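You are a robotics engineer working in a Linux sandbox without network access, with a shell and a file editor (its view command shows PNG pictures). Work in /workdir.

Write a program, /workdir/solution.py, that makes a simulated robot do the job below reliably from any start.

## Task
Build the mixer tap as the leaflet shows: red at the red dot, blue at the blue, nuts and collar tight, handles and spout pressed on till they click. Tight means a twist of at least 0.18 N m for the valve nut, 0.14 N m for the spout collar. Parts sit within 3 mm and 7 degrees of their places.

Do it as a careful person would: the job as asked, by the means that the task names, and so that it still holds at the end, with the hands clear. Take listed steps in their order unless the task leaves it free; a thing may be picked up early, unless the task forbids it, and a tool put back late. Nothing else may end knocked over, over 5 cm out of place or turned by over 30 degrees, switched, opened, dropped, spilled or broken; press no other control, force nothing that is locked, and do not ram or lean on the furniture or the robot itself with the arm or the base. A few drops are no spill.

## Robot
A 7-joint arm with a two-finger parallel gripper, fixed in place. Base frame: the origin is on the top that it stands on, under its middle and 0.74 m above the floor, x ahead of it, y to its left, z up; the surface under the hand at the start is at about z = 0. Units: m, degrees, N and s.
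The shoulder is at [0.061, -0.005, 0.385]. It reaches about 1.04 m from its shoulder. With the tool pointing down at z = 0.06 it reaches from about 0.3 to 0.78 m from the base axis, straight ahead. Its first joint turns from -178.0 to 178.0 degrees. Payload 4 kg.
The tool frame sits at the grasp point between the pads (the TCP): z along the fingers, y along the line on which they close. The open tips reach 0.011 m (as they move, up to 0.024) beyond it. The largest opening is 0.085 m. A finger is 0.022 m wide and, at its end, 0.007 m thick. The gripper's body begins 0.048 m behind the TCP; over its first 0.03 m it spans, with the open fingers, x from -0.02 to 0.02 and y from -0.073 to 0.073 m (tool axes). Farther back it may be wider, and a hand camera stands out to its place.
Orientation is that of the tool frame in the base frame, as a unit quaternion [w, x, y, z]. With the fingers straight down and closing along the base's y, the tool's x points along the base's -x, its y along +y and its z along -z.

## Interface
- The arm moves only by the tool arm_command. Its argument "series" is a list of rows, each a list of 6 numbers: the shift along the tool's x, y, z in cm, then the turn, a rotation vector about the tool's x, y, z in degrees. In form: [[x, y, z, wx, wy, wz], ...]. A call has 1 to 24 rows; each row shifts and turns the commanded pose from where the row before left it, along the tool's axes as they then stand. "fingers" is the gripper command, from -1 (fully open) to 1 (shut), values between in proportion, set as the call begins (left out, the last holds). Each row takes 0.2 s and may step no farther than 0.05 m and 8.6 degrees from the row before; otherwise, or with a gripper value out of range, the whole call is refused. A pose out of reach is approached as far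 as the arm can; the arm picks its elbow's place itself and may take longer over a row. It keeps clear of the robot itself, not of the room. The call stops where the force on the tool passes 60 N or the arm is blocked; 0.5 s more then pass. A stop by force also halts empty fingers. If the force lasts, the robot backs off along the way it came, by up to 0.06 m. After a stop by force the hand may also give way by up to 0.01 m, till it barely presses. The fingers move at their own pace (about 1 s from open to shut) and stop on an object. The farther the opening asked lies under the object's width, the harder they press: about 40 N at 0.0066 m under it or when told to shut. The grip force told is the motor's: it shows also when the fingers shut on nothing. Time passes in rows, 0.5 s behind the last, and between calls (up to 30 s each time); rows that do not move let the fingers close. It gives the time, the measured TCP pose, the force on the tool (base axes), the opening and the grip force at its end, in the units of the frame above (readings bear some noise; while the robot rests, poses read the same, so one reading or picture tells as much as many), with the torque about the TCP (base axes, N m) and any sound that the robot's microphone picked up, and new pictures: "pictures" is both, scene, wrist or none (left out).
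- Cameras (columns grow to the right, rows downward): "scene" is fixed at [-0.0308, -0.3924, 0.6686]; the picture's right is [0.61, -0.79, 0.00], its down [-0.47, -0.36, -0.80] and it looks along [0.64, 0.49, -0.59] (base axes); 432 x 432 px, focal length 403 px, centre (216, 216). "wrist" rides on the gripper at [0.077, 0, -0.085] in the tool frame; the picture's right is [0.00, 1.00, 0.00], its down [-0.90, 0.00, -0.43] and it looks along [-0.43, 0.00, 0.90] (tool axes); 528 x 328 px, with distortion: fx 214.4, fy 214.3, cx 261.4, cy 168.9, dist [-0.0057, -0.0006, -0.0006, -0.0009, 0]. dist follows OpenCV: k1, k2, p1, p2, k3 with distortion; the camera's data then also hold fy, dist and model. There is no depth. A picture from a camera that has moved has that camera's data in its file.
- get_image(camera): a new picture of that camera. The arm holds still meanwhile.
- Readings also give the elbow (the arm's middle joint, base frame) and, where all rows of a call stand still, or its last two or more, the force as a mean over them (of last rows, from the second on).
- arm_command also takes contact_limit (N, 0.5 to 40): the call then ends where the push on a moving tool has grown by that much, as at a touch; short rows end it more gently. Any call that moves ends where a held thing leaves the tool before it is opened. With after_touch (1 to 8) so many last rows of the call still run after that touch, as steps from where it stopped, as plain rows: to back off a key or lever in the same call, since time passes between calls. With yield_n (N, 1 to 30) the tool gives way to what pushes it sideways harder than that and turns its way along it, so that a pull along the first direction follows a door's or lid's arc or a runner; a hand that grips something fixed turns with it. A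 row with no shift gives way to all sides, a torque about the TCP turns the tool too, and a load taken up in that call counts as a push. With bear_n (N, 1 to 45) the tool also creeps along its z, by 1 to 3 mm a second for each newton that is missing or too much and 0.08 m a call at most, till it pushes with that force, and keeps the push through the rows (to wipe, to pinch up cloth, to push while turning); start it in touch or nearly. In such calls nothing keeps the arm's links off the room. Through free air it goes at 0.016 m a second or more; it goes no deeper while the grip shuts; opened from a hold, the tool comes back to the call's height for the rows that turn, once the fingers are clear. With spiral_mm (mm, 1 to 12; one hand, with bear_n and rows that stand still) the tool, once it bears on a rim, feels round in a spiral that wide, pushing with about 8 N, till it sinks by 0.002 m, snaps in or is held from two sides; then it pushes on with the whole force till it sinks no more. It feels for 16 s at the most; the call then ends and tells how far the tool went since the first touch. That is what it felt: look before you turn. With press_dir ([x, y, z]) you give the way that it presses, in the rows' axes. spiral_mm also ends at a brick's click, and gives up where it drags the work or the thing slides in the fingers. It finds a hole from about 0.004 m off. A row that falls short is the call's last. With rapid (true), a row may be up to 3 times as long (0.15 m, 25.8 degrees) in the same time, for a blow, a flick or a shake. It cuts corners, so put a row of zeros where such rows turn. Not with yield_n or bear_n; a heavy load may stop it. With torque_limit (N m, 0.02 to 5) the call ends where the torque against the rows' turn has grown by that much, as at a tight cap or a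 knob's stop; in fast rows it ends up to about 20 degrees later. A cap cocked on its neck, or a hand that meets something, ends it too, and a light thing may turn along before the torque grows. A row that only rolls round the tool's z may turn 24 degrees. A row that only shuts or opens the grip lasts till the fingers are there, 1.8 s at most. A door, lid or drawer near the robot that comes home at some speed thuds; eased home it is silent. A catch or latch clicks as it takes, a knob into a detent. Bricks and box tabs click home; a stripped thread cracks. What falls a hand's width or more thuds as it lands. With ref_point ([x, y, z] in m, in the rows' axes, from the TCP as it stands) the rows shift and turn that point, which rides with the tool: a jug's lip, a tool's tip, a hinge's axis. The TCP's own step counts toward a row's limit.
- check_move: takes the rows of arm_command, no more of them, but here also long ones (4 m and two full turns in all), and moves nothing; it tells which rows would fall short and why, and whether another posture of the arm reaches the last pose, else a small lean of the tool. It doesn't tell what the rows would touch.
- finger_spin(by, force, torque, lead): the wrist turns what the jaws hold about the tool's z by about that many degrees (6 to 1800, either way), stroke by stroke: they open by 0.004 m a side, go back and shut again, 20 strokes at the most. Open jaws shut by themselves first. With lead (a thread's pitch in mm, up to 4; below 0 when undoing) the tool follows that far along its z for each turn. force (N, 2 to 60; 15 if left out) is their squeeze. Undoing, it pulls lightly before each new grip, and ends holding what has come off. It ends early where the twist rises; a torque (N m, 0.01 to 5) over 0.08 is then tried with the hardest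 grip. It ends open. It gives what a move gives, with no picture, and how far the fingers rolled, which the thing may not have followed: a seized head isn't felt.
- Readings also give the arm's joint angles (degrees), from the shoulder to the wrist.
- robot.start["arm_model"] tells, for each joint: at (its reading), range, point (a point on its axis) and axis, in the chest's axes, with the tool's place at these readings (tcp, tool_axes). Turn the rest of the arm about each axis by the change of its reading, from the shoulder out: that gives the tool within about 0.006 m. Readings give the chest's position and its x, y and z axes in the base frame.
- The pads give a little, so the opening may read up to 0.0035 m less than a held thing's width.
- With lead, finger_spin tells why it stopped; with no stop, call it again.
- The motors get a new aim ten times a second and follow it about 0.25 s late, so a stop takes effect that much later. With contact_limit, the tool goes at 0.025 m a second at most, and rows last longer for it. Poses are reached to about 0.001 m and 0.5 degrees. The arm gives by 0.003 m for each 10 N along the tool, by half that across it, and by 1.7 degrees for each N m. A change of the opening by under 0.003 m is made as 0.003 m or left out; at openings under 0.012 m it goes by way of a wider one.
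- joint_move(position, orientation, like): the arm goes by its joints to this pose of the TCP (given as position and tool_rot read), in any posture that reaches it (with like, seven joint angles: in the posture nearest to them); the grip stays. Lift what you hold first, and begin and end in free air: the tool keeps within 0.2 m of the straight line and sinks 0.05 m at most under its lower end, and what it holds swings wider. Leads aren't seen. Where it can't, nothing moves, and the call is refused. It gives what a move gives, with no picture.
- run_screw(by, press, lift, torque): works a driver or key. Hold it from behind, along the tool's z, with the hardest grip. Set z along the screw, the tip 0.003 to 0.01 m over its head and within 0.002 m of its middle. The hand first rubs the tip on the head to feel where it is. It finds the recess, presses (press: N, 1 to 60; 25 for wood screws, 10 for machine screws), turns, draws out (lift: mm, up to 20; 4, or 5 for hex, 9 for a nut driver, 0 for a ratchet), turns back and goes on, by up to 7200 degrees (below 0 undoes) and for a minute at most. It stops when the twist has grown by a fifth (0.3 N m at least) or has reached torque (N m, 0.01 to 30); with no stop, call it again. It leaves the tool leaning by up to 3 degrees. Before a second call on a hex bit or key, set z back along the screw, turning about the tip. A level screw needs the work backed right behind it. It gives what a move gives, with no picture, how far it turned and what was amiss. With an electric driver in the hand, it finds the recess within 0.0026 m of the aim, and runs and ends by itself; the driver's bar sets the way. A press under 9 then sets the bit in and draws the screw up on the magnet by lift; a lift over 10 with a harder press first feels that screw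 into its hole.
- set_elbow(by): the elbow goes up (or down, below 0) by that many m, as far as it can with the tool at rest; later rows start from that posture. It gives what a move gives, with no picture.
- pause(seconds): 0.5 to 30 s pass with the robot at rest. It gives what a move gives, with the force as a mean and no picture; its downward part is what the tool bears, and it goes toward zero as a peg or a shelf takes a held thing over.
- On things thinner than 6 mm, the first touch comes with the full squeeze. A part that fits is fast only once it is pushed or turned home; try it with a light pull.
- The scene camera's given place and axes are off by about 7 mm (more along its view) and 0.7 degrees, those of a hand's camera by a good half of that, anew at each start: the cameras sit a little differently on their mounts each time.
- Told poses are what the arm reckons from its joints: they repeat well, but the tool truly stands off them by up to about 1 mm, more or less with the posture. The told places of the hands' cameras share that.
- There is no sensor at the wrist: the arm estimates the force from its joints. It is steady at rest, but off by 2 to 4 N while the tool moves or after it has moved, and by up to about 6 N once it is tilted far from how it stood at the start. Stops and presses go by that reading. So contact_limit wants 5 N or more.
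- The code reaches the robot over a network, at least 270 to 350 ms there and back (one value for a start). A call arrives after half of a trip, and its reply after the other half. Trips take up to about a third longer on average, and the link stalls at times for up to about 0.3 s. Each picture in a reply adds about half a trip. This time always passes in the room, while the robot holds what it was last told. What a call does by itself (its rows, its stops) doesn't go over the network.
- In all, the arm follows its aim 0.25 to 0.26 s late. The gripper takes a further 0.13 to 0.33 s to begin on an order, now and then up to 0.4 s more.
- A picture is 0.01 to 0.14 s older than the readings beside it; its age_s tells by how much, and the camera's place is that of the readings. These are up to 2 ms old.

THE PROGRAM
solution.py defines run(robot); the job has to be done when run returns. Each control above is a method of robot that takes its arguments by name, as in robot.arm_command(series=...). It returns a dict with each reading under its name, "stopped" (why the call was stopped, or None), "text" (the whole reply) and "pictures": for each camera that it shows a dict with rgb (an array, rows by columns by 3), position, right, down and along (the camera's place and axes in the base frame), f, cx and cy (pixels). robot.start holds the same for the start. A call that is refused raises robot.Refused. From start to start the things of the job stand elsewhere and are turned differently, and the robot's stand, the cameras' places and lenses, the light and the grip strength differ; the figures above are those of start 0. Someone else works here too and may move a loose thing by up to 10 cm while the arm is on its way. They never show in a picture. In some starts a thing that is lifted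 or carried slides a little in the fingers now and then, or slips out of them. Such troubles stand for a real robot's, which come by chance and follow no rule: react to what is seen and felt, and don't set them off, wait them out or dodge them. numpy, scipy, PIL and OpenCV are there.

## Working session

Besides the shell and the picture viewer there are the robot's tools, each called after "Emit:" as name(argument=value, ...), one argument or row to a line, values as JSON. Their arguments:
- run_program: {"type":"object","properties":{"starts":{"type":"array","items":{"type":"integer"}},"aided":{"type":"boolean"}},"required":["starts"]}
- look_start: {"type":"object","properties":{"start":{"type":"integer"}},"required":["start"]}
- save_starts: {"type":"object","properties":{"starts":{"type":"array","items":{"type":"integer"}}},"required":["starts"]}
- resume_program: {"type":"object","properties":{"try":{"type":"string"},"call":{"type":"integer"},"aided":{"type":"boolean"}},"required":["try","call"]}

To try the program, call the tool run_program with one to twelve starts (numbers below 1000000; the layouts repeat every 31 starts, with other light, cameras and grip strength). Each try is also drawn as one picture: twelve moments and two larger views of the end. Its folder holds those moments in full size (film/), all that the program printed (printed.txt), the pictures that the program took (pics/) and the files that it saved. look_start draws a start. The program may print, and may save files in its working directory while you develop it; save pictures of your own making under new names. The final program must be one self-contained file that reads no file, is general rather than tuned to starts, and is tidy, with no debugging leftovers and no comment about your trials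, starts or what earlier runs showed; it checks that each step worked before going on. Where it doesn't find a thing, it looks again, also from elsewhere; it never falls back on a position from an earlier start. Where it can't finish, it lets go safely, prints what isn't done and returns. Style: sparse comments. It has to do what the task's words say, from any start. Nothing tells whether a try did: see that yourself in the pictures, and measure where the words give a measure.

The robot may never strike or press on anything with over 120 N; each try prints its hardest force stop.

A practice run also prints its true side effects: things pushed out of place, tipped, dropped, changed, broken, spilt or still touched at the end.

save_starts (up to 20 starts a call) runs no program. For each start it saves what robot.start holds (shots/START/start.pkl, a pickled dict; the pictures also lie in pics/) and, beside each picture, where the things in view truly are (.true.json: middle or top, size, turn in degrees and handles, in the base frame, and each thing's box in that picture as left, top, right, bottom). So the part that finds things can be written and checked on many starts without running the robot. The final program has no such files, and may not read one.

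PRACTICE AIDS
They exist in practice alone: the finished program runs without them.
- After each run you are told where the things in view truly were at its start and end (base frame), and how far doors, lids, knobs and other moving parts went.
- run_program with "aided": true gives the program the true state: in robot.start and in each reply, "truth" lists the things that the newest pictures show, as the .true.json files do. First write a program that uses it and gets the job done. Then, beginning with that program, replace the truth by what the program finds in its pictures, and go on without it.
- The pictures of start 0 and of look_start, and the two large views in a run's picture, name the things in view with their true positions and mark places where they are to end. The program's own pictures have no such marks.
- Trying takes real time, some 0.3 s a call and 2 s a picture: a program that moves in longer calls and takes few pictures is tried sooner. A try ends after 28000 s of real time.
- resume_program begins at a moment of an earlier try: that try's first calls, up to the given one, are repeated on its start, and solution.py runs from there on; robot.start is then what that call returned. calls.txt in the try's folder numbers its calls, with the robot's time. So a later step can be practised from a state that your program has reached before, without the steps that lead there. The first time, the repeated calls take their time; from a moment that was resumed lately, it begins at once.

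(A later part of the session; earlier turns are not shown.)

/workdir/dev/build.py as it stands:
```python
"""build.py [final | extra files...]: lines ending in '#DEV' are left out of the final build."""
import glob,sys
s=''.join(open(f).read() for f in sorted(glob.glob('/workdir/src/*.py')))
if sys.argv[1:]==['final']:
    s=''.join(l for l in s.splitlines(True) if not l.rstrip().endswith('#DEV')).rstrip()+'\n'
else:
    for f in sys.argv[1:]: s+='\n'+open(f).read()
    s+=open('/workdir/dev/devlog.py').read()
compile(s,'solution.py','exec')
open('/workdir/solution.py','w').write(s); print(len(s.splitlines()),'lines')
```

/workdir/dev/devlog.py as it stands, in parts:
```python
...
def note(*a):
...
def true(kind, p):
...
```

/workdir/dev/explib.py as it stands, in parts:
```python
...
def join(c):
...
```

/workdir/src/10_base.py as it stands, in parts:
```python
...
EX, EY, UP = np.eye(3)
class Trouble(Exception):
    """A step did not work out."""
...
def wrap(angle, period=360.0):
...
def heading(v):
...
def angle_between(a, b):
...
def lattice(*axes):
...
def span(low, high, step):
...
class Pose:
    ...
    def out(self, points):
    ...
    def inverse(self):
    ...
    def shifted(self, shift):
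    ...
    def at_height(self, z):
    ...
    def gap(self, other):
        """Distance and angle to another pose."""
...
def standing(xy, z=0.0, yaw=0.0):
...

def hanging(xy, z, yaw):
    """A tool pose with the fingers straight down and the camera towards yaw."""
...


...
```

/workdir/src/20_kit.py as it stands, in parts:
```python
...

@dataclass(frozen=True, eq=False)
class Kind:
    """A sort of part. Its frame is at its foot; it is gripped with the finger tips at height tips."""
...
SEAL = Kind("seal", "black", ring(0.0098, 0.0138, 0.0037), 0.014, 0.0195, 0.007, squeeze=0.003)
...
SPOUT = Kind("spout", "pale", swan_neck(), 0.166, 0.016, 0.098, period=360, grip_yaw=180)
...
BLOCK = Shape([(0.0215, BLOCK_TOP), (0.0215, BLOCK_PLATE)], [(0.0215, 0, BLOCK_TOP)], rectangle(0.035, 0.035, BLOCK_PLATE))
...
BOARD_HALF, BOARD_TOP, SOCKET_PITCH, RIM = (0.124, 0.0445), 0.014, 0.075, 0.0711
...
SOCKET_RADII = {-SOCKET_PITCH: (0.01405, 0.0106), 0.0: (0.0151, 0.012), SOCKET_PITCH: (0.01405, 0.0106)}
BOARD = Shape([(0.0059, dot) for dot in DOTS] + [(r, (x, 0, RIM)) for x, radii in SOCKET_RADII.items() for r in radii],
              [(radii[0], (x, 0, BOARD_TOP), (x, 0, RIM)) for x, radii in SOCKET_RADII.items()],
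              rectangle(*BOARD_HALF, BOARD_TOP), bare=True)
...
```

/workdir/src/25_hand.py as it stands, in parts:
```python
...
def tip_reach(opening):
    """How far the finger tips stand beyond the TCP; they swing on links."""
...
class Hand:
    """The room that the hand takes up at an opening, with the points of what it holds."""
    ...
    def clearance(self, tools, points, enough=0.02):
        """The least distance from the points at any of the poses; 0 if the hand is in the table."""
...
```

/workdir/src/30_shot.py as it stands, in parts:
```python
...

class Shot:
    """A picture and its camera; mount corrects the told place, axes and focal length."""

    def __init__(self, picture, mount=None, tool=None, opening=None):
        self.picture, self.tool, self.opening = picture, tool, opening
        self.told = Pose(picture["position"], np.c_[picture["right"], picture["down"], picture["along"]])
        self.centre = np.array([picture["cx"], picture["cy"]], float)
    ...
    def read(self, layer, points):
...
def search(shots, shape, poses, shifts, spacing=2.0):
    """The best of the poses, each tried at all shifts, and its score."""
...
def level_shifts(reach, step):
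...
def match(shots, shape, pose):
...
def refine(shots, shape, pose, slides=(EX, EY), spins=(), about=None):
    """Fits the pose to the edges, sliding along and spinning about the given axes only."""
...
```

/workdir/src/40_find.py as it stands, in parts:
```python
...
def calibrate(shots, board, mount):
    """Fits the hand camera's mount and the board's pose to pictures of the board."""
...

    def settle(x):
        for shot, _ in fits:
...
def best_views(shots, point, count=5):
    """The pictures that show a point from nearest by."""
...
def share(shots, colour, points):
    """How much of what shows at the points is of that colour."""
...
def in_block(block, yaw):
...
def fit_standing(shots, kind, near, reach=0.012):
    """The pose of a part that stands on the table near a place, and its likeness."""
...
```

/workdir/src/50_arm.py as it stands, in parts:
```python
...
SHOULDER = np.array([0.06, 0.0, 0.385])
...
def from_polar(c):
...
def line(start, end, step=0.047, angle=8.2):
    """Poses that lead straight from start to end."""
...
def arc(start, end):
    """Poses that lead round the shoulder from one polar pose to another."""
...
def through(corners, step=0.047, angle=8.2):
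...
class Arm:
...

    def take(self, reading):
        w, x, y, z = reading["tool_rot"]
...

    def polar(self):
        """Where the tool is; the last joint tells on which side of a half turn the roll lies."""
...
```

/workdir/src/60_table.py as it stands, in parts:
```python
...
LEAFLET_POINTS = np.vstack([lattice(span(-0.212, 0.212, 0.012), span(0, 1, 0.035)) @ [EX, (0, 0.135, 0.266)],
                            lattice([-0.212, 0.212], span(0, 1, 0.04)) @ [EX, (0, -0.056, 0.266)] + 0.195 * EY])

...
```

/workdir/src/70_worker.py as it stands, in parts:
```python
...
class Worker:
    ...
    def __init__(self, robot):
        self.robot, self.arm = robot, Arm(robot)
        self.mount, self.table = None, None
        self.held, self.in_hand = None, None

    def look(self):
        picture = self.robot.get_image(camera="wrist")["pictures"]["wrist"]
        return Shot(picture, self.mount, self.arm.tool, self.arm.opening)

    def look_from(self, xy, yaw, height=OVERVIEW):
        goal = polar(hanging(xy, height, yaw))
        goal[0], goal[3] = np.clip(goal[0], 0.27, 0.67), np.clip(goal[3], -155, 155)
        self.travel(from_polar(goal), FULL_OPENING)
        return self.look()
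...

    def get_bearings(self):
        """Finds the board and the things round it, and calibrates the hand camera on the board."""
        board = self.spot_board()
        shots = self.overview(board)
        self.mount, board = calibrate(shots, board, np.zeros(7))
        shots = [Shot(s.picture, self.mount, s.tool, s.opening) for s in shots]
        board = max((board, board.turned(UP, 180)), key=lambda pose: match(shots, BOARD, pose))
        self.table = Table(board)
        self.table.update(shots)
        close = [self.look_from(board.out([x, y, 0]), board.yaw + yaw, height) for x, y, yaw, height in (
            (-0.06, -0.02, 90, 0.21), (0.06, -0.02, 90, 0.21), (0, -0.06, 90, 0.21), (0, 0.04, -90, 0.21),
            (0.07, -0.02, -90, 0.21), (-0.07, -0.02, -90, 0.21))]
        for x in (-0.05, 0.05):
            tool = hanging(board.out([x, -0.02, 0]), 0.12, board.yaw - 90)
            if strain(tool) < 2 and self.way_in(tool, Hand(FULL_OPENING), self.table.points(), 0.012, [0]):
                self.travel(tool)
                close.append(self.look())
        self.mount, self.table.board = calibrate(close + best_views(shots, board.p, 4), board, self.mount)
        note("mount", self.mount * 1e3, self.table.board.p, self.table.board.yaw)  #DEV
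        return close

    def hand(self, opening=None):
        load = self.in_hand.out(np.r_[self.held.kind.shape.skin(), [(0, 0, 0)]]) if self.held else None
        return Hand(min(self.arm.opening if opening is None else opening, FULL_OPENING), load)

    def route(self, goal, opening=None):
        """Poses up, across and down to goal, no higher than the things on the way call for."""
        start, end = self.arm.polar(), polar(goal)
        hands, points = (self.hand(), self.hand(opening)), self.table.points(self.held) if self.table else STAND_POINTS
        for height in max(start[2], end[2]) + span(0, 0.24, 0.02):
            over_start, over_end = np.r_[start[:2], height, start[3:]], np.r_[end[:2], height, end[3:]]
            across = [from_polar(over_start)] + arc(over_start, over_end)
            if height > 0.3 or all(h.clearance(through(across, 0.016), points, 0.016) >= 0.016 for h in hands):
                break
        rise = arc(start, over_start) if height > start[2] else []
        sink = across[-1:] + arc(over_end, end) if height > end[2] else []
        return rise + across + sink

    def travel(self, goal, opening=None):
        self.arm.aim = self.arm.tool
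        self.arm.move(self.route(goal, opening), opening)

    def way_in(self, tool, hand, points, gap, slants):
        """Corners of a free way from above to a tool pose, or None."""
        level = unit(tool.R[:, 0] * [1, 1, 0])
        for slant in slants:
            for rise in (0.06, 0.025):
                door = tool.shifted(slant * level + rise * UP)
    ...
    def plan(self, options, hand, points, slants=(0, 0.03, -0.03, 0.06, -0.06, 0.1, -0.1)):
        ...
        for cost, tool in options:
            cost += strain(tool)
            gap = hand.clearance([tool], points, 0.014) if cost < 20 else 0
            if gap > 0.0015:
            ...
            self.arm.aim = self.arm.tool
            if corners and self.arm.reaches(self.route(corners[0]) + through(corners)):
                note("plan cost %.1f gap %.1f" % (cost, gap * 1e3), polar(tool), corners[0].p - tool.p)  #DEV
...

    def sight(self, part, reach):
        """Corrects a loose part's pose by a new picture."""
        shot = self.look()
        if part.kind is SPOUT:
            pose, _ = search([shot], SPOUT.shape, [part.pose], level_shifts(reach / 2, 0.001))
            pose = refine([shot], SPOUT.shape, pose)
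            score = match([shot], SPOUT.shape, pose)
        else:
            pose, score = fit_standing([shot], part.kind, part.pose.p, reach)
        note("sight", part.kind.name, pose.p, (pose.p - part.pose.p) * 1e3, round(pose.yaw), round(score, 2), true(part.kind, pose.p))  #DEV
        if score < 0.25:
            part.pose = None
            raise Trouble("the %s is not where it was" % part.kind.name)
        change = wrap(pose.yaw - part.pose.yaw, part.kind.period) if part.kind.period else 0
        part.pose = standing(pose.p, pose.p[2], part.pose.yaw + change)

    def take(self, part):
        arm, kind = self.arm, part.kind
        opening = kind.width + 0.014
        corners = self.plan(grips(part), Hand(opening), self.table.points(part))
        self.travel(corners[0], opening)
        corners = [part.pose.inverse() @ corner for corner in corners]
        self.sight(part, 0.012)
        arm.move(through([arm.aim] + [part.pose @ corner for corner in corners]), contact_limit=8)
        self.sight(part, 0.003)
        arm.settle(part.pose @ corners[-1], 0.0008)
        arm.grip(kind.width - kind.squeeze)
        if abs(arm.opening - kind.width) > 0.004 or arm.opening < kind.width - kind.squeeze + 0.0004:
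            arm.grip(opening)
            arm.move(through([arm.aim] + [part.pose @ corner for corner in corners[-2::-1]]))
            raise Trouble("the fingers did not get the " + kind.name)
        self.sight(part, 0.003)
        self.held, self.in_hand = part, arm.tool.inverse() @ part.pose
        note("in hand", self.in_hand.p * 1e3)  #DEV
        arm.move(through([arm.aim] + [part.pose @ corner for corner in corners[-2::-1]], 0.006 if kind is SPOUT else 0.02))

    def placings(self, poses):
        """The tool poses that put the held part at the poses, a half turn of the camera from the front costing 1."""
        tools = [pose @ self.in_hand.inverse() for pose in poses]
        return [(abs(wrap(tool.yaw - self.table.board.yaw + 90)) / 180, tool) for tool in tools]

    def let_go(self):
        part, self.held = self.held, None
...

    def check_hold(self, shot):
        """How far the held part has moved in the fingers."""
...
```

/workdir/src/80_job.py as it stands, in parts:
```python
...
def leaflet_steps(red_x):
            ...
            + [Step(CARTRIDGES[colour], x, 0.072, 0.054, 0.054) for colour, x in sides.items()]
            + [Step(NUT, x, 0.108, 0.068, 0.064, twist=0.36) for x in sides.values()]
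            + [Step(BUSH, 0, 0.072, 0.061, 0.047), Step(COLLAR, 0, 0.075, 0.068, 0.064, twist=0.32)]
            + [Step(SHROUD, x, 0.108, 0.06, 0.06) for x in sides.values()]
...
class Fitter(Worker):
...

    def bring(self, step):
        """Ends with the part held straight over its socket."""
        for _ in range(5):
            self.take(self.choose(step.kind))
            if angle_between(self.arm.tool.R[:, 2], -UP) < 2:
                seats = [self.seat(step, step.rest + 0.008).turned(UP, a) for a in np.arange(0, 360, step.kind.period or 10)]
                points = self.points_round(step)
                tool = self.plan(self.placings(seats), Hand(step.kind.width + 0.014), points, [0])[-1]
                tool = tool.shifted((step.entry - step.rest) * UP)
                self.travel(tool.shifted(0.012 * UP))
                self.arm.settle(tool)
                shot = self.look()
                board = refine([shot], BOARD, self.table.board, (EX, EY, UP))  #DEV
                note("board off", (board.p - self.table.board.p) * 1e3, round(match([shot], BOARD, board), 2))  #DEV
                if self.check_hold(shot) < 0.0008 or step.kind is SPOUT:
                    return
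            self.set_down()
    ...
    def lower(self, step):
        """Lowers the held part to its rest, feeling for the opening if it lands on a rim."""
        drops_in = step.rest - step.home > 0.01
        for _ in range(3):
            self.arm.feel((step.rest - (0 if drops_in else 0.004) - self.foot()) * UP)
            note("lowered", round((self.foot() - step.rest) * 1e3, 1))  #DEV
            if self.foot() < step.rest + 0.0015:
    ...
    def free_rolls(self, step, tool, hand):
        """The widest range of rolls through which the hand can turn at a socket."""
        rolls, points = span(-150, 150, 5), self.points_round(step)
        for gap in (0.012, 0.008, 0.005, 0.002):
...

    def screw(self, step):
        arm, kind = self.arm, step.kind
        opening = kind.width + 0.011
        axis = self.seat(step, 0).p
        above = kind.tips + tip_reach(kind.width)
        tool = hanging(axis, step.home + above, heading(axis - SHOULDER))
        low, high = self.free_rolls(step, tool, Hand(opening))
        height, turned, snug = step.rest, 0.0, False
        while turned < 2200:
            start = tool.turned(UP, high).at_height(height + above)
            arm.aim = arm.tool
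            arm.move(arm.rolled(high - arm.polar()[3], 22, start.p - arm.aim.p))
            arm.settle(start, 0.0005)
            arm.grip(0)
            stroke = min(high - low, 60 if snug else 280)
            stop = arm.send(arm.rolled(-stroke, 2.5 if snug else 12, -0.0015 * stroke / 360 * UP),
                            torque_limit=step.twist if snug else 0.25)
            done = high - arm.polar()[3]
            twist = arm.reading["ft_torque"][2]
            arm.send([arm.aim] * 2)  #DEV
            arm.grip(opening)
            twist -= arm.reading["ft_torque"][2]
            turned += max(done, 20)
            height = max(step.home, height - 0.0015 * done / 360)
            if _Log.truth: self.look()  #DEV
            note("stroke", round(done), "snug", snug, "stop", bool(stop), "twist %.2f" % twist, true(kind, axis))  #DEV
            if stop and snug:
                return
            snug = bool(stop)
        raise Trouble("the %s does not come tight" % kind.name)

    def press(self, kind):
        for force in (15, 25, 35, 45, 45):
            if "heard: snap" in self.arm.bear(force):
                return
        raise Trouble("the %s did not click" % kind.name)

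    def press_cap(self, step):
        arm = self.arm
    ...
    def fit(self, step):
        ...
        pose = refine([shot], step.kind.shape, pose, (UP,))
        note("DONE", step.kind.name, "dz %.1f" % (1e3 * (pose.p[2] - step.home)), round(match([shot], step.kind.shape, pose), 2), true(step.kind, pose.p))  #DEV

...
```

```bash
cd /workdir && cat > dev/ed.py <<'E'
def sub(f,*pairs):
    p='/workdir/src/'+f+'.py'; s=open(p).read()
    for a,b in zip(pairs[::2],pairs[1::2]):
        assert s.count(a)==1,(f,s.count(a),a)
        s=s.replace(a,b)
    open(p,'w').write(s)
def put(f,start,text):
    """Replaces the def/class that begins with start."""
    p='/workdir/src/'+f+'.py'; L=open(p).read().splitlines(True)
    i=[k for k,l in enumerate(L) if l.lstrip().startswith(start)]; assert len(i)==1,(f,start,i); i=i[0]
    ind=len(L[i])-len(L[i].lstrip()); j=i+1
    while j<len(L) and (not L[j].strip() or len(L[j])-len(L[j].lstrip())>ind): j+=1
    if text:
        while not L[j-1].strip(): j-=1
    open(p,'w').write(''.join(L[:i])+text.lstrip('\n')+''.join(L[j:]))
E
python - <<'E'
import sys; sys.path.insert(0,'/workdir/dev')
from ed import *
sub('10_base','''def hanging(''','''def mean_pose(poses):
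    return Pose(np.mean([pose.p for pose in poses], axis=0), Rotation.from_matrix([pose.R for pose in poses]).mean().as_matrix())


def hanging(''')
put('50_arm','def settle','''
    def settle(self, target, tolerance=0.0005):
        """Brings the measured pose onto target. Tiny steps stick, so each goes by way of a short rise."""
        for _ in range(3):
            error = target.p - self.tool.p
            if np.hypot(*error[:2]) < tolerance and abs(error[2]) < 0.001 and self.tool.gap(target)[1] < 0.6:
                return
            goal = Pose(self.aim.p + error, target.R @ self.tool.R.T @ self.aim.R)
            self.move(through([self.aim, goal.shifted(0.004 * UP), goal, goal]))

    def raise_elbow(self):
        if abs(self.joints[2]) > 30:
            self.take(self.robot.set_elbow(by=0.3))
            self.aim = self.tool
''')
sub('60_table','''+ 0.195 * EY])''','''+ 0.195 * EY,
                            lattice(span(-0.8, 0.8, 0.03), [0.22], span(0, 0.5, 0.03))])''')
sub('70_worker','self.mount, self.table = None, None','self.mount, self.tool_from_camera, self.table = None, None, None')
put('70_worker','def look(self)','''
    def look(self):
        """A new picture from the hand. Its camera's place also tells the tool's pose most exactly."""
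        picture = self.robot.get_image(camera="wrist")["pictures"]["wrist"]
        if self.tool_from_camera:
            self.arm.tool = camera_pose(picture) @ self.tool_from_camera
        return Shot(picture, self.mount, self.arm.tool, self.arm.opening)
''')
sub('30_shot','''class Shot:''','''def camera_pose(picture):
    return Pose(picture["position"], np.c_[picture["right"], picture["down"], picture["along"]])


class Shot:''','''self.told = Pose(picture["position"], np.c_[picture["right"], picture["down"], picture["along"]])''','self.told = camera_pose(picture)')
sub('30_shot','''    return Pose(picture["position"], np.c_[picture["right"], picture["down"], picture["along"]])''','''    axes = np.c_[picture["right"], picture["down"], picture["along"]]
    return Pose(picture["position"], Rotation.from_matrix(axes).as_matrix())''')
put('70_worker','def get_bearings','''
    def get_bearings(self):
        """Finds the board and the things round it, and calibrates the hand camera on the board."""
        board = self.spot_board()
        shots = self.overview(board)
        self.tool_from_camera = mean_pose([s.told.inverse() @ s.tool for s in shots])
        self.mount, board = calibrate(shots, board, np.zeros(7))
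        shots = [Shot(s.picture, self.mount, s.tool, s.opening) for s in shots]
        board = max((board, board.turned(UP, 180)), key=lambda pose: match(shots, BOARD, pose))
        self.table = Table(board)
        self.table.update(shots)
        outward = heading(board.p - SHOULDER)
        close = [self.look_from(standing(board.p, 0, outward + roll).out(-0.03 * EX), outward + roll, 0.21)
                 for roll in (90, 0, -90)]
        for x in SOCKET_RADII:
            tools = [hanging(board.out(x * EX), 0.12, yaw) for yaw in range(0, 360, 10)]
            try:
                self.travel(self.plan([(0, tool) for tool in tools], Hand(0.05), self.table.points(), [0])[-1], 0.05)
                close.append(self.look())
            except Trouble:
                continue
        self.mount, self.table.board = calibrate(close + best_views(shots, board.p, 4), board, self.mount)
        note("mount", self.mount * 1e3, self.table.board.p, self.table.board.yaw)  #DEV
        for x, s in zip(SOCKET_RADII, close[3:]): note("socket off", 1e3 * (refine([s], BOARD, self.table.board, (EX, EY, UP), (UP,)).out(x * EX) - self.table.board.out(x * EX)))  #DEV
        return close
''')
put('70_worker','def route','''
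    def route(self, goal, opening=None):
        """Poses up, and poses across and down to goal, no higher than the things on the way call for."""
        start, end = self.arm.polar(), polar(goal)
        hands, points = (self.hand(), self.hand(opening)), self.table.points(self.held) if self.table else STAND_POINTS
        for height in span(min(start[2], end[2], OVERVIEW), OVERVIEW, 0.02):
            over_start, over_end = (np.r_[c[:2], max(c[2], height), c[3:]] for c in (start, end))
            across = [from_polar(over_start)] + arc(over_start, over_end)
            if all(hand.clearance(through(across, 0.016), points, 0.016) >= 0.016 for hand in hands):
                break
        rise = arc(start, over_start) if height > start[2] else []
        sink = across[-1:] + arc(over_end, end) if height > end[2] else []
        return rise, across + sink
''')
put('70_worker','def travel','''
    def travel(self, goal, opening=None):
        self.arm.aim = self.arm.tool
        rise, rest = self.route(goal, opening)
        if rise and opening and abs(opening - self.arm.opening) > 0.002:
            self.arm.move(rise)
            rise = []
        self.arm.move(rise + rest, opening)
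''')
sub('70_worker','''            cost += strain(tool)
''','''            cost += strain(tool) + strain(tool.shifted(0.14 * UP)) / 2 + abs(polar(tool)[3]) / 180
''','self.route(corners[0]) + through(corners)','sum(self.route(corners[0]), []) + through(corners)')
put('70_worker','def sight','''
    def sight(self, part, reach):
        """Corrects a loose part's pose by a new picture."""
        shot, table = self.look(), self.table
        if part.kind is SPOUT:
            block = refine([shot], BLOCK, search([shot], BLOCK, [table.block], level_shifts(reach, 0.001))[0])
            pose, score = in_block(block, part.pose.yaw), match([shot], BLOCK, block)
        else:
            pose, score = fit_standing([shot], part.kind, part.pose.p, reach)
        note("sight", part.kind.name, pose.p, (pose.p - part.pose.p) * 1e3, round(pose.yaw), round(score, 2), true(part.kind, pose.p))  #DEV
        if score < 0.22:
            part.pose = None
            raise Trouble("the %s is not where it was" % part.kind.name)
        change = wrap(pose.yaw - part.pose.yaw, part.kind.period) if part.kind.period else 0
        part.pose = standing(pose.p, pose.p[2], part.pose.yaw + change)
''')
put('70_worker','def take','''
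    def take(self, part):
        arm, kind = self.arm, part.kind
        opening = kind.width + 0.014
        arm.raise_elbow()
        corners = self.plan(grips(part), Hand(opening), self.table.points(part))
        self.travel(corners[0], opening)
        before = part.pose
        self.sight(part, 0.012)
        corners = [part.pose @ before.inverse() @ corner for corner in corners]
        try:
            arm.aim = arm.tool
            arm.move(through([arm.aim] + corners), contact_limit=8)
            arm.settle(corners[-1], 0.001)
            arm.grip(kind.width - kind.squeeze)
            if not max(-0.004, 0.0004 - kind.squeeze) < arm.opening - kind.width < 0.004:
                raise Trouble("the fingers did not get the " + kind.name)
            self.sight(part, 0.003)
        except Trouble:
            arm.grip(opening)
            arm.move(through([arm.aim] + [corner for corner in corners[::-1] if corner.p[2] > arm.aim.p[2]]))
            raise
        self.held, self.in_hand = part, arm.tool.inverse() @ part.pose
        note("in hand", self.in_hand.p * 1e3, arm.opening)  #DEV
        arm.move(through([arm.aim] + corners[-2::-1], 0.006 if kind is SPOUT else 0.02))
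''')
put('70_worker','def placings','''
    def placings(self, poses):
        return [(0, pose @ self.in_hand.inverse()) for pose in poses]
''')
put('70_worker','def check_hold','''
    def holds_true(self, shot):
        """Whether the held part still sits in the fingers as it was taken."""
        shape, tool = self.held.kind.shape, self.arm.tool
        pose = tool @ self.in_hand
        near, here = search([shot], shape, [pose], np.outer(span(-0.0006, 0.0006, 0.0003), tool.R[:, 0]))
        found, best = search([shot], shape, [pose], np.outer(span(-0.005, 0.005, 0.0004), tool.R[:, 0]))
        fit = refine([shot], shape, near, (tool.R[:, 0], tool.R[:, 1]))  #DEV
        note("hold", (fit.p - pose.p) @ tool.R * 1e3, "%.2f best %.2f at %.1f" % (here, best, (found.p - pose.p) @ tool.R[:, 0] * 1e3), self.arm.opening, pose.p, true(self.held.kind, pose.p))  #DEV
        return here > max(0.2, 0.7 * best)
''')
put('80_job','def bring','''
    def bring(self, step):
        """Ends with the part held over its socket."""
        for _ in range(5):
            self.take(self.choose(step.kind))
            if step.kind is SPOUT or angle_between(self.arm.tool.R[:, 2], -UP) < 12:
                seats = [self.seat(step, step.rest).turned(UP, a) for a in np.arange(0, 360, step.kind.period or 10)]
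                tool = self.plan(self.placings(seats), Hand(step.kind.width + 0.014), self.points_round(step), [0])[-1]
                tool = tool.shifted((step.entry + 0.008 - step.rest) * UP)
                self.travel(tool)
                self.arm.settle(tool, 0.001)
                if self.holds_true(self.look()) or step.kind is SPOUT:
                    return
            self.set_down()
        raise Trouble("the %s keeps sliding in the fingers" % step.kind.name)
''')
sub('80_job','''        drops_in = step.rest - step.home > 0.01
''','''        drops_in = step.rest - step.home > 0.01
        aside = (self.seat(step, 0).p - (self.arm.tool @ self.in_hand).p) * [1, 1, 0]
        self.arm.move([self.arm.aim.shifted(aside + 0.004 * UP), self.arm.aim.shifted(aside - 0.003 * UP)])
''','''note("lowered", round((self.foot() - step.rest) * 1e3, 1))''','''note("lowered", round((self.foot() - step.rest) * 1e3, 1), ((self.arm.tool @ self.in_hand).p - self.seat(step, 0).p)[:2] * 1e3)''',
'span(-150, 150, 5)','span(-100, 100, 5)','twist=0.36','twist=0.3','twist=0.32','twist=0.26')
put('80_job','def screw','''
    def screw(self, step):
        """Runs a nut down stroke by stroke until it holds the twist."""
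        arm, kind = self.arm, step.kind
        opening, above = kind.width + 0.011, kind.tips + tip_reach(kind.width)
        axis = self.seat(step, 0).p
        tool = hanging(axis, step.home + above, heading(axis - SHOULDER))
        low, high = self.free_rolls(step, tool, Hand(opening))
        turned, idle = 0.0, []
        while turned < 6 * 360:
            start = tool.turned(UP, high).at_height(max(step.home, step.rest - PITCH * turned / 360) + above)
            arm.aim = arm.tool
            back = arm.rolled(high - arm.polar()[3], 22, start.p - arm.aim.p)
            arm.move(back + line(back[-1], start))
            arm.settle(start, 0.0008)
            idle.append(arm.twist())
            arm.grip(0)
            stop = arm.send(arm.rolled(low + 15 - high, 12, PITCH * (low - high) / 360 * UP), torque_limit=0.28)
            turned += max(high - arm.polar()[3], 30)
            note("stroke", round(high - arm.polar()[3]), bool(stop), arm.twist())  #DEV
            tight = (stop or arm.twist() - np.mean(idle) > 0.15) and self.tighten(step.twist, np.mean(idle), low)
            arm.grip(opening)
            idle.append(arm.twist())
            if tight:
                return
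        raise Trouble("the %s does not come tight" % kind.name)

    def tighten(self, wanted, idle, last_roll):
        """Turns on in small steps and reads the twist at rest, where the reading is steady."""
        arm, twists = self.arm, []
        while arm.polar()[3] > last_roll + 2:
            arm.move(arm.rolled(-3, 3, 0 * UP))
            twists.append(arm.twist() - idle)
            if len(twists) >= 3 and not 0.07 < np.mean(twists[-3:]) < wanted:
                break
        note("twists", np.round(twists, 2), "idle %.2f" % idle)  #DEV
        return len(twists) >= 3 and np.mean(twists[-3:]) >= wanted
''')
sub('80_job','''@dataclass
class Step''','''PITCH = 0.0015


@dataclass
class Step''','''        note("DONE"''','''        if step.kind is SEAL: note("black", [round(share([shot], "black", self.table.board.out([x, 0, RIM]) + level_shifts(0.005, 0.001)), 2) for x in SOCKET_RADII])  #DEV
        note("DONE"''')
sub('50_arm','''    def polar(self):''','''    def twist(self):
        return self.reading["ft_torque"][2]

    def polar(self):''')
E
python dev/build.py
```

```text
1290 lines
```

Emit:
run_program(
  starts=[0,2,4,5,7,9],
  aided=true,
)

```text
start 0: the program ran to its end; ended at 801 s after 432 calls; force stops 0; side effects: none; picture: runs/015_start0/film.png
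truly, at the start (base frame, m): seat seal middle [0.286, 0.283, 0.007], turned -114.0 degrees; red cartridge middle [0.498, 0.12, 0.027], turned 86.0 degrees; valve shroud middle [0.284, 0.17, 0.014], turned -7.0 degrees; seat seal middle [0.462, 0.111, 0.007], turned -2.0 degrees; blue cartridge middle [0.221, 0.275, 0.027], turned 82.0 degrees; valve shroud middle [0.688, 0.078, 0.014], turned 121.0 degrees; spout bush middle [0.622, 0.091, 0.014], turned -73.0 degrees; valve nut middle [0.268, 0.057, 0.007], turned 13.0 degrees; red tap handle middle [0.285, 0.363, 0.014], turned -55.0 degrees; valve nut middle [0.804, 0.037, 0.007], turned 50.0 degrees; blue tap handle middle [0.713, 0.285, 0.014], turned -134.0 degrees; spout collar middle [0.467, 0.41, 0.007], turned 173.0 degrees; swan spout middle [0.572, 0.34, 0.089], turned -98.0 degrees
truly, at the end (base frame, m): valve shroud middle [0.586, 0.23, 0.074], turned -27.0 degrees; valve shroud middle [0.435, 0.23, 0.074], turned 140.0 degrees; red tap handle middle [0.435, 0.23, 0.104], turned -90.0 degrees; blue tap handle middle [0.585, 0.23, 0.104], turned -94.0 degrees; spout collar middle [0.51, 0.23, 0.071], turned 67.0 degrees; swan spout middle [0.509, 0.184, 0.129], turned -1.0 degrees; spout block middle [0.619, 0.334, 0.024], turned -8.0 degrees; leaflet middle [0.523, 0.559, 0.133], turned 1.0 degrees
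done

start 2: the program ran to its end; ended at 979 s after 501 calls; force stops 0; side effects: none; picture: runs/015_start2/film.png
truly, at the start (base frame, m): seat seal middle [0.337, 0.169, 0.007], turned 169.0 degrees; red cartridge middle [0.739, 0.482, 0.027], turned -88.0 degrees; valve shroud middle [0.493, 0.18, 0.014], turned 161.0 degrees; seat seal middle [0.643, 0.159, 0.007], turned -123.0 degrees; blue cartridge middle [0.214, 0.484, 0.027], turned 73.0 degrees; valve shroud middle [0.732, 0.395, 0.014], turned 69.0 degrees; spout bush middle [0.252, 0.33, 0.014], turned -54.0 degrees; valve nut middle [0.266, 0.071, 0.007], turned 59.0 degrees; red tap handle middle [0.238, 0.237, 0.014], turned 151.0 degrees; valve nut middle [0.72, 0.253, 0.007], turned 116.0 degrees; blue tap handle middle [0.652, 0.361, 0.014], turned 174.0 degrees; spout collar middle [0.383, 0.394, 0.007], turned -105.0 degrees; swan spout middle [0.494, 0.404, 0.089], turned -93.0 degrees
truly, at the end (base frame, m): valve shroud middle [0.386, 0.28, 0.074], turned -139.0 degrees; valve shroud middle [0.535, 0.281, 0.074], turned 68.0 degrees; red tap handle middle [0.386, 0.28, 0.104], turned -179.0 degrees; blue tap handle middle [0.535, 0.28, 0.104], turned -180.0 degrees; spout collar middle [0.46, 0.28, 0.071], turned 145.0 degrees; swan spout middle [0.46, 0.234, 0.129], turned 0.0 degrees; spout block middle [0.542, 0.402, 0.024], turned -2.0 degrees; leaflet middle [0.463, 0.571, 0.133], turned 0.0 degrees
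done

start 4: the program ran to its end; ended at 102 s after 50 calls; force stops 0; side effects: none; picture: runs/015_start4/film.png
truly, at the start (base frame, m): seat seal middle [0.14, 0.235, 0.007], turned -34.0 degrees; red cartridge middle [0.624, 0.02, 0.027], turned -159.0 degrees; valve shroud middle [0.415, -0.037, 0.014], turned -100.0 degrees; seat seal middle [0.566, 0.09, 0.007], turned -154.0 degrees; blue cartridge middle [0.42, 0.101, 0.027], turned -175.0 degrees; valve shroud middle [0.746, 0.245, 0.014], turned 61.0 degrees; spout bush middle [0.289, 0.238, 0.014], turned 176.0 degrees; valve nut middle [0.214, 0.211, 0.007], turned 154.0 degrees; red tap handle middle [0.288, 0.344, 0.014], turned -14.0 degrees; valve nut middle [0.865, 0.259, 0.007], turned -19.0 degrees; blue tap handle middle [0.62, 0.28, 0.014], turned -92.0 degrees; spout collar middle [0.364, 0.281, 0.007], turned 28.0 degrees; swan spout middle [0.415, 0.308, 0.089], turned -62.0 degrees; leaflet middle [0.423, 0.512, 0.133], turned -1.0 degrees; spout block middle [0.457, 0.33, 0.024], turned 28.0 degrees
truly, at the end (base frame, m): red cartridge middle [0.624, 0.02, 0.027], turned -159.0 degrees; valve shroud middle [0.415, -0.037, 0.014], turned -100.0 degrees; seat seal middle [0.566, 0.09, 0.007], turned -162.0 degrees; blue cartridge middle [0.42, 0.101, 0.027], turned -175.0 degrees; valve shroud middle [0.746, 0.245, 0.014], turned 61.0 degrees; red tap handle middle [0.288, 0.344, 0.014], turned -14.0 degrees; valve nut middle [0.865, 0.259, 0.007], turned -19.0 degrees; blue tap handle middle [0.62, 0.28, 0.014], turned -92.0 degrees; spout collar middle [0.364, 0.281, 0.007], turned 28.0 degrees; swan spout middle [0.415, 0.308, 0.089], turned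 -62.0 degrees; spout block middle [0.457, 0.33, 0.024], turned 28.0 degrees; leaflet middle [0.423, 0.512, 0.133], turned -1.0 degrees
not done: seal stopped in row 4: the held thing left the tool; the commanded pose is now the measured one

start 5: the program ran to its end; ended at 217 s after 90 calls; force stops 0; side effects: cartridge red is still touched; picture: runs/015_start5/film.png
truly, at the start (base frame, m): seat seal middle [0.524, 0.097, 0.007], turned 145.0 degrees; red cartridge middle [0.407, 0.282, 0.027], turned -101.0 degrees; valve shroud middle [0.185, 0.301, 0.014], turned 173.0 degrees; seat seal middle [0.698, 0.095, 0.007], turned 153.0 degrees; blue cartridge middle [0.344, 0.098, 0.027], turned 4.0 degrees; valve shroud middle [0.726, 0.161, 0.014], turned 167.0 degrees; spout bush middle [0.511, 0.031, 0.014], turned 137.0 degrees; valve nut middle [0.353, 0.015, 0.007], turned 170.0 degrees; red tap handle middle [0.285, 0.29, 0.014], turned 9.0 degrees; valve nut middle [0.782, 0.088, 0.007], turned -165.0 degrees; blue tap handle middle [0.785, 0.321, 0.014], turned 23.0 degrees; spout collar middle [0.5, 0.358, 0.007], turned 87.0 degrees; swan spout middle [0.607, 0.31, 0.089], turned -94.0 degrees
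truly, at the end (base frame, m): red cartridge middle [0.437, 0.18, 0.094], turned -112.0 degrees; valve shroud middle [0.185, 0.301, 0.014], turned 173.0 degrees; blue cartridge middle [0.344, 0.098, 0.027], turned 4.0 degrees; valve shroud middle [0.726, 0.161, 0.014], turned 167.0 degrees; spout bush middle [0.511, 0.031, 0.014], turned 137.0 degrees; valve nut middle [0.353, 0.015, 0.007], turned 170.0 degrees; red tap handle middle [0.285, 0.29, 0.014], turned 9.0 degrees; valve nut middle [0.782, 0.088, 0.007], turned -165.0 degrees; blue tap handle middle [0.785, 0.321, 0.014], turned 23.0 degrees; spout collar middle [0.5, 0.358, 0.007], turned 87.0 degrees; swan spout middle [0.607, 0.31, 0.089], turned -94.0 degrees; spout block middle [0.654, 0.307, 0.024], turned -4.0 degrees; leaflet middle [0.508, 0.506, 0.133], turned 2.0 degrees
not done: red cartridge the red cartridge does not go in

start 7: the program ran to its end; ended at 264 s after 111 calls; force stops 0; side effects: cartridge blue is still touched; picture: runs/015_start7/film.png
truly, at the start (base frame, m): seat seal middle [0.479, 0.14, 0.007], turned 11.0 degrees; red cartridge middle [0.428, 0.457, 0.027], turned -178.0 degrees; valve shroud middle [0.11, 0.407, 0.014], turned -62.0 degrees; seat seal middle [0.39, 0.132, 0.007], turned -72.0 degrees; blue cartridge middle [0.504, 0.337, 0.027], turned 34.0 degrees; valve shroud middle [0.839, 0.157, 0.014], turned -45.0 degrees; spout bush middle [0.479, 0.178, 0.014], turned 174.0 degrees; valve nut middle [0.238, 0.168, 0.007], turned 77.0 degrees; red tap handle middle [0.242, 0.376, 0.014], turned -79.0 degrees; valve nut middle [0.641, 0.057, 0.007], turned -16.0 degrees; blue tap handle middle [0.665, 0.317, 0.014],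 turned 28.0 degrees; spout collar middle [0.346, 0.426, 0.007], turned 118.0 degrees; swan spout middle [0.498, 0.4, 0.089], turned -90.0 degrees; leaflet middle [0.44, 0.601, 0.133], turned 2.0 degrees
truly, at the end (base frame, m): red cartridge middle [0.386, 0.28, 0.081], turned 152.0 degrees; valve shroud middle [0.11, 0.407, 0.014], turned -62.0 degrees; blue cartridge middle [0.536, 0.28, 0.089], turned 157.0 degrees; valve shroud middle [0.839, 0.157, 0.014], turned -45.0 degrees; spout bush middle [0.479, 0.178, 0.014], turned 174.0 degrees; valve nut middle [0.238, 0.168, 0.007], turned 77.0 degrees; red tap handle middle [0.242, 0.376, 0.014], turned -79.0 degrees; valve nut middle [0.641, 0.057, 0.007], turned -16.0 degrees; blue tap handle middle [0.665, 0.317, 0.014], turned 28.0 degrees; spout collar middle [0.346, 0.426, 0.007], turned 118.0 degrees; swan spout middle [0.498, 0.4, 0.089], turned -90.0 degrees; spout block middle [0.545, 0.4, 0.024], turned 0.0 degrees; leaflet middle [0.44, 0.601, 0.133], turned 2.0 degrees
not done: blue cartridge the blue cartridge does not go in

start 9: the program ran to its end; ended at 313 s after 170 calls; force stops 0; side effects: none; picture: runs/015_start9/film.png
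truly, at the start (base frame, m): seat seal middle [0.671, 0.15, 0.007], turned -69.0 degrees; red cartridge middle [0.555, 0.365, 0.027], turned 28.0 degrees; valve shroud middle [0.804, 0.357, 0.014], turned 155.0 degrees; seat seal middle [0.636, 0.334, 0.007], turned -133.0 degrees; blue cartridge middle [0.731, 0.436, 0.027], turned 79.0 degrees; valve shroud middle [0.269, 0.242, 0.014], turned 83.0 degrees; spout bush middle [0.541, 0.305, 0.014], turned 10.0 degrees; valve nut middle [0.815, 0.257, 0.007], turned 37.0 degrees; red tap handle middle [0.821, 0.125, 0.014], turned -111.0 degrees; valve nut middle [0.2, 0.278, 0.007], turned 29.0 degrees; blue tap handle middle [0.365, 0.055, 0.014], turned -122.0 degrees; spout collar middle [0.64, 0.075, 0.007], turned 170.0 degrees; swan spout middle [0.583, 0.085, 0.089], turned 80.0 degrees; spout block middle [0.537, 0.094, 0.024], turned 170.0 degrees
truly, at the end (base frame, m): red cartridge middle [0.666, 0.22, 0.081], turned 8.0 degrees; valve shroud middle [0.804, 0.357, 0.014], turned 155.0 degrees; blue cartridge middle [0.731, 0.436, 0.027], turned 80.0 degrees; valve shroud middle [0.269, 0.242, 0.014], turned 83.0 degrees; spout bush middle [0.541, 0.305, 0.014], turned 10.0 degrees; valve nut middle [0.815, 0.257, 0.007], turned 37.0 degrees; red tap handle middle [0.821, 0.125, 0.014], turned -111.0 degrees; valve nut middle [0.2, 0.278, 0.007], turned 29.0 degrees; blue tap handle middle [0.365, 0.055, 0.014], turned -122.0 degrees; spout collar middle [0.64, 0.075, 0.007], turned 170.0 degrees; swan spout middle [0.583, 0.085, 0.089], turned 80.0 degrees; spout block middle [0.537, 0.094, 0.024], turned 170.0 degrees
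not done: blue cartridge the blue cartridge is not where it was
```

```bash
cd /workdir; cat > dev/n.sh <<'E'
#!/bin/bash
# n.sh RUN [from-pattern]: notes without the calls
sed -n "/${2:-^}/,\$p" /workdir/runs/$1/notes.txt | grep -v "^  #\|^found" | sed 's/  */ /g; s/\(\.[0-9][0-9][0-9][0-9]\)[0-9]*/\1/g; s/\([1-9][0-9]*\.[0-9]\)[0-9]*/\1/g; s/, /,/g' | cut -c1-190
E
cat > dev/c.sh <<'E'
#!/bin/bash
# c.sh RUN: all notes, compact
sed 's/  */ /g; s/press_d=[^]]*]//; s/arm_c series=/rows /; s/; the commanded pose.*//; s/the force on the tool changed by as much as was asked/touch/; s/\([1-9][0-9]*\.[0-9]\)[0-9]*/\1/g; s/ get_i camera=/ /' /workdir/runs/$1/notes.txt | cut -c1-${2:-230}
E
chmod +x dev/*.sh; dev/c.sh 015_start4 | tail -12; echo; dev/c.sh 015_start5 | tail -24; echo; dev/c.sh 015_start7 | tail -27; echo; dev/n.sh 015_start9 "STEP red cart"
```

```text
sight seal [0.5655 0.0906 0. ] [-0.1301 -0.2254 0. ] 0 0.86 TRUE [0.566, 0.09] yaw -154.0 tilt 0 z [0.0, 0.014]
 #44 rows 4 contact=8 96.2 [0.5659,0.0904,0.0301] [-0.6,-1.2,0.0] 0.0332 0.0 tz -0.02 j[25,60,26,93,-39,37,1] 
 #45 rows 3 97.6 [0.5656,0.0903,0.0309] [-0.6,-2.1,-1.7] 0.0332 0.1 tz 0.01 j[26,60,26,93,-39,37,1] 
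 #46 rows 1 fingers=0.612 99.0 [0.5655,0.0904,0.0308] [-0.5,-2.1,-1.6] 0.0183 7.2 tz 0.03 j[26,60,26,93,-39,37,1] 
 #47 wrist 
sight seal [0.5656 0.0909 0. ] [0.1172 0.3041 0. ] 0 0.52 TRUE [0.566, 0.09] yaw -155.0 tilt 0 z [0.0, 0.014]
in hand [ 0.0576 -0.5253 30.9] 0.0183
 #48 rows 4 101.0 [0.5658,0.0902,0.0895] [1.4,-1.3,-1.2] 0.0164 0.1 tz -0.05 j[28,54,30,94,-36,43,-1] stopped in row 4: the held thing left the tool
TROUBLE stopped in row 4: the held thing left the tool
 #49 wrist 
 #50 scene 
cpu 25

 #77 rows 4 152.4 [0.4073,0.2829,0.1186] [1.1,-2.5,-0.5] 0.008 46.8 tz 0.03 j[50,43,16,106,-19,34,18] 
 #78 check series=7 every row is in reach
plan cost 1.2 gap 14.0 [ 0.4161 25.6 0.1124 4.4 -0.2619 0.1866] [0. 0. 0.06]
 #79 rows 7 155.3 [0.4356,0.1788,0.1396] [0.4,-0.5,5.5] 0.008 46.9 tz 0.03 j[38,38,19,113,-22,32,25] 
 #80 rows 3 156.7 [0.4349,0.1803,0.1391] [0.4,-0.1,5.3] 0.008 46.6 tz 0.01 j[39,38,19,112,-21,33,24] 
 #81 wrist 
hold [ 0.2907 0.3539 -0. ] 0.48 best 0.48 at 0.6 0.008 [0.4345 0.181 0.0807] TRUE [0.435, 0.181] yaw -111.0 tilt 0 z [0.081, 0.135]
 #82 rows 2 158.5 [0.4352,0.1802,0.1388] [-2.7,-0.3,11.3] 0.008 46.4 tz -0.05 j[39,39,19,112,-21,34,24] 
 #83 rows 11 contact=5 160.1 [0.4354,0.1804,0.1365] [0.4,-0.3,0.7] 0.008 47.2 tz 0.08 j[39,39,19,112,-21,33,24] stopped in row 3: touch
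lowered 24.1 [-0.2008 0.1864]
 #84 rows 2 bear_n=8  spiral_=3 177.6 [0.4354,0.179,0.1307] [2.1,1.9,8.2] 0.008 46.5 tz 0.07 j[37,39,16,113,-21,31,24] the tool went since the first touch: [0.0003, -0.0013, -0.0043]
spiral 18.3 [ 0.3338 -0.4699 72.3]
 #85 rows 8 contact=5 179.1 [0.4353,0.1789,0.1304] [0.7,0.3,-0.3] 0.008 46.9 tz 0.0 j[37,39,16,113,-20,31,24] stopped in row 3: touch
lowered 18.0 [ 0.4013 -0.7641]
 #86 rows 2 bear_n=8  spiral_=3 196.5 [0.437,0.1808,0.127] [3.7,-0.5,8.4] 0.008 47.1 tz 0.02 j[36,39,15,113,-20,29,22] the tool went since the first touch: [0.001, 0.0018, -0.003]
spiral 14.7 [ 2.6 1.5 68.6]
 #87 rows 7 contact=5 197.9 [0.4369,0.181,0.1267] [1.1,-0.7,-1.8] 0.008 47.1 tz -0.02 j[36,39,15,113,-20,29,22] stopped in row 2: touch
lowered 14.3 [2.4 1.5]
 #88 rows 2 bear_n=8  spiral_=3 215.3 [0.4363,0.1802,0.1238] [4.2,0.6,5.7] 0.008 47.0 tz 0.08 j[35,39,13,114,-18,27,22] the tool went since the first touch: [-0.0008, -0.0008, -0.0029]
spiral 11.5 [ 2.9 1.1 65.4]
TROUBLE the red cartridge does not go in
 #89 wrist 
 #90 scene 
cpu 31

in hand [ 7.0 0.3237 58.0] 0.0076
 #96 rows 4 194.6 [0.5037,0.3347,0.1199] [0.8,-2.6,-1.2] 0.0076 46.8 tz -0.14 j[54,54,38,91,-54,51,-82] 
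 #97 check series=20 every row is in reach
plan cost 1.1 gap 14.0 [ 0.5547 30.4 0.1124 -0.6476 0.1828 9.7] [0. 0. 0.06]
 #98 rows 19 199.8 [0.539,0.2809,0.1403] [-2.8,-0.5,6.3] 0.008 47.3 tz 0.0 j[39,56,18,69,-16,67,11] 
 #99 rows 3 201.2 [0.5393,0.2815,0.14] [-3.5,-3.0,8.1] 0.008 47.4 tz 0.03 j[39,57,18,68,-16,68,10] 
 #100 rows 3 202.7 [0.5388,0.2812,0.14] [-2.2,-2.3,8.5] 0.008 46.8 tz 0.0 j[39,56,18,69,-16,67,10] 
 #101 rows 3 204.1 [0.5388,0.2813,0.1399] [-2.4,-2.5,9.3] 0.008 46.7 tz -0.02 j[39,56,18,69,-16,67,10] 
 #102 wrist 
hold [ 0.1632 -0.3552 -0. ] 0.64 best 0.64 at -1.0 0.008 [0.5365 0.2801 0.0814] TRUE [0.536, 0.28] yaw 153.0 tilt 1 z [0.081, 0.136]
 #103 rows 2 205.9 [0.5384,0.2813,0.1381] [0.4,-1.5,14.2] 0.008 46.8 tz 0.02 j[39,56,18,69,-16,66,10] 
 #104 rows 10 contact=5 207.8 [0.5379,0.2813,0.1285] [-1.5,-0.4,2.5] 0.008 47.3 tz 0.01 j[39,57,18,70,-16,66,10] stopped in row 5: touch
lowered 16.1 [ 0.0548 -0.2615]
 #105 rows 2 bear_n=8  spiral_=3 225.2 [0.5384,0.2802,0.1258] [1.2,5.0,7.1] 0.008 46.9 tz -0.1 j[38,56,16,71,-16,63,10] the tool went since the first touch: [0.0001, -0.0013, -0.0029]
spiral 13.3 [ 1.3 -0.3145 67.3]
 #106 rows 6 contact=5 226.6 [0.5386,0.2804,0.1256] [-1.7,-0.6,-1.8] 0.008 46.5 tz 0.04 j[38,56,16,71,-15,63,10] stopped in row 3: touch
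lowered 13.1 [ 1.4 -0.2108]
 #107 rows 2 bear_n=8  spiral_=3 244.1 [0.5378,0.2795,0.1225] [0.4,4.3,9.0] 0.008 46.1 tz -0.1 j[37,56,14,73,-14,61,11] the tool went since the first touch: [-0.0009, -0.001, -0.0032]
spiral 10.0 [ 1.2 -0.1882 64.0 ]
 #108 rows 5 contact=5 245.6 [0.538,0.2793,0.122] [-0.2,0.3,0.6] 0.008 47.0 tz -0.01 j[37,56,14,73,-14,61,11] stopped in row 3: touch
lowered 9.5 [ 1.4 -0.1732]
 #109 rows 2 bear_n=8  spiral_=3 263.1 [0.538,0.2806,0.1192] [-2.8,-4.6,8.1] 0.008 46.6 tz -0.07 j[37,56,13,72,-13,61,8] the tool went since the first touch: [-0.0003, 0.0011, -0.0025]
spiral 6.7 [ 1.4 0.7033 60.7]
TROUBLE the blue cartridge does not go in
 #110 wrist 
 #111 scene 
cpu 33

STEP red cartridge -0.075
plan cost 1.2 gap 14.0 [ 0.6158 36.3 0.0583 3.6 0. -0. ] [0. 0. 0.06]
sight red cartridge [0.5553 0.3652 0. ] [-0.7684 0.2267 0. ] 0 0.74 TRUE [0.555,0.365] yaw 28.0 tilt 0 z [0.0,0.054]
sight red cartridge [0.5553 0.365 0. ] [-0.0218 -0.134 0. ] 0 0.52 TRUE [0.555,0.365] yaw 28.0 tilt 0 z [0.0,0.054]
in hand [ 0.4159 -0.048 58.0] 0.008
plan cost 1.1 gap 14.0 [ 0.6437 20.0 0.112 0.028 0.048 0.0021] [0. 0. 0.06]
hold [ 0.0442 -0.2749 0. ] 0.43 best 0.43 at -0.6 0.008 [0.6646 0.2203 0.0789] TRUE [0.665,0.22] yaw 8.0 tilt 0 z [0.079,0.133]
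lowered -0.1 [ 0.3338 -0.4326]
DONE red cartridge dz -1.5 0.58 TRUE [0.666,0.22] yaw 8.0 tilt 0 z [0.054,0.108]
STEP blue cartridge 0.075
plan cost 3.0 gap 14.0 [ 0.7961 32.9 0.058 -2.9 -1.0 -19.9] [0. 0. 0.06]
sight blue cartridge [0.7316 0.4369 0. ] [-0.486 0.7948 0. ] 0 0.76 TRUE [0.731,0.436] yaw 79.0 tilt 0 z [0.0,0.054]
sight blue cartridge [0.7327 0.4408 0. ] [1.1 3.8 0. ] 0 0.17 TRUE [0.731,0.437] yaw 79.0 tilt 1 z [0.0,0.054]
TROUBLE the blue cartridge is not where it was
leaflet [0.6765 0.0101 0. ] 0.7786
block [0.5373 0.0939 0. ] 0.4557
spout [0.5384 0.0938 0.006 ] -10.6 0.4610
plan cost 3.0 gap 14.0 [ 0.7963 33.0 0.058 -3.0 -1.0 -19.9] [0. 0. 0.06]
sight blue cartridge [0.7316 0.4369 0. ] [-0.579 0.6184 0. ] 0 0.74 TRUE [0.731,0.436] yaw 79.0 tilt 0 z [0.0,0.054]
sight blue cartridge [0.7328 0.4402 0. ] [1.2 3.2 0. ] 0 0.16 TRUE [0.731,0.436] yaw 79.0 tilt 0 z [0.0,0.054]
TROUBLE the blue cartridge is not where it was
leaflet [0.6766 0.01 0. ] 0.7719
block [0.5373 0.0937 0. ] 0.4408
spout [0.5386 0.0937 0.006 ] -10.7 0.4684
plan cost 3.0 gap 14.0 [ 0.7963 32.9 0.058 -2.9 -1.0 -19.9] [0. 0. 0.06]
sight blue cartridge [0.7316 0.4368 0. ] [-0.7433 0.6974 0. ] 0 0.76 TRUE [0.731,0.436] yaw 79.0 tilt 0 z [0.0,0.054]
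sight blue cartridge [0.7337 0.4403 0. ] [2.1 3.4 0. ] 0 0.16 TRUE [0.731,0.436] yaw 80.0 tilt 0 z [0.0,0.054]
TROUBLE the blue cartridge is not where it was
cpu 53
```

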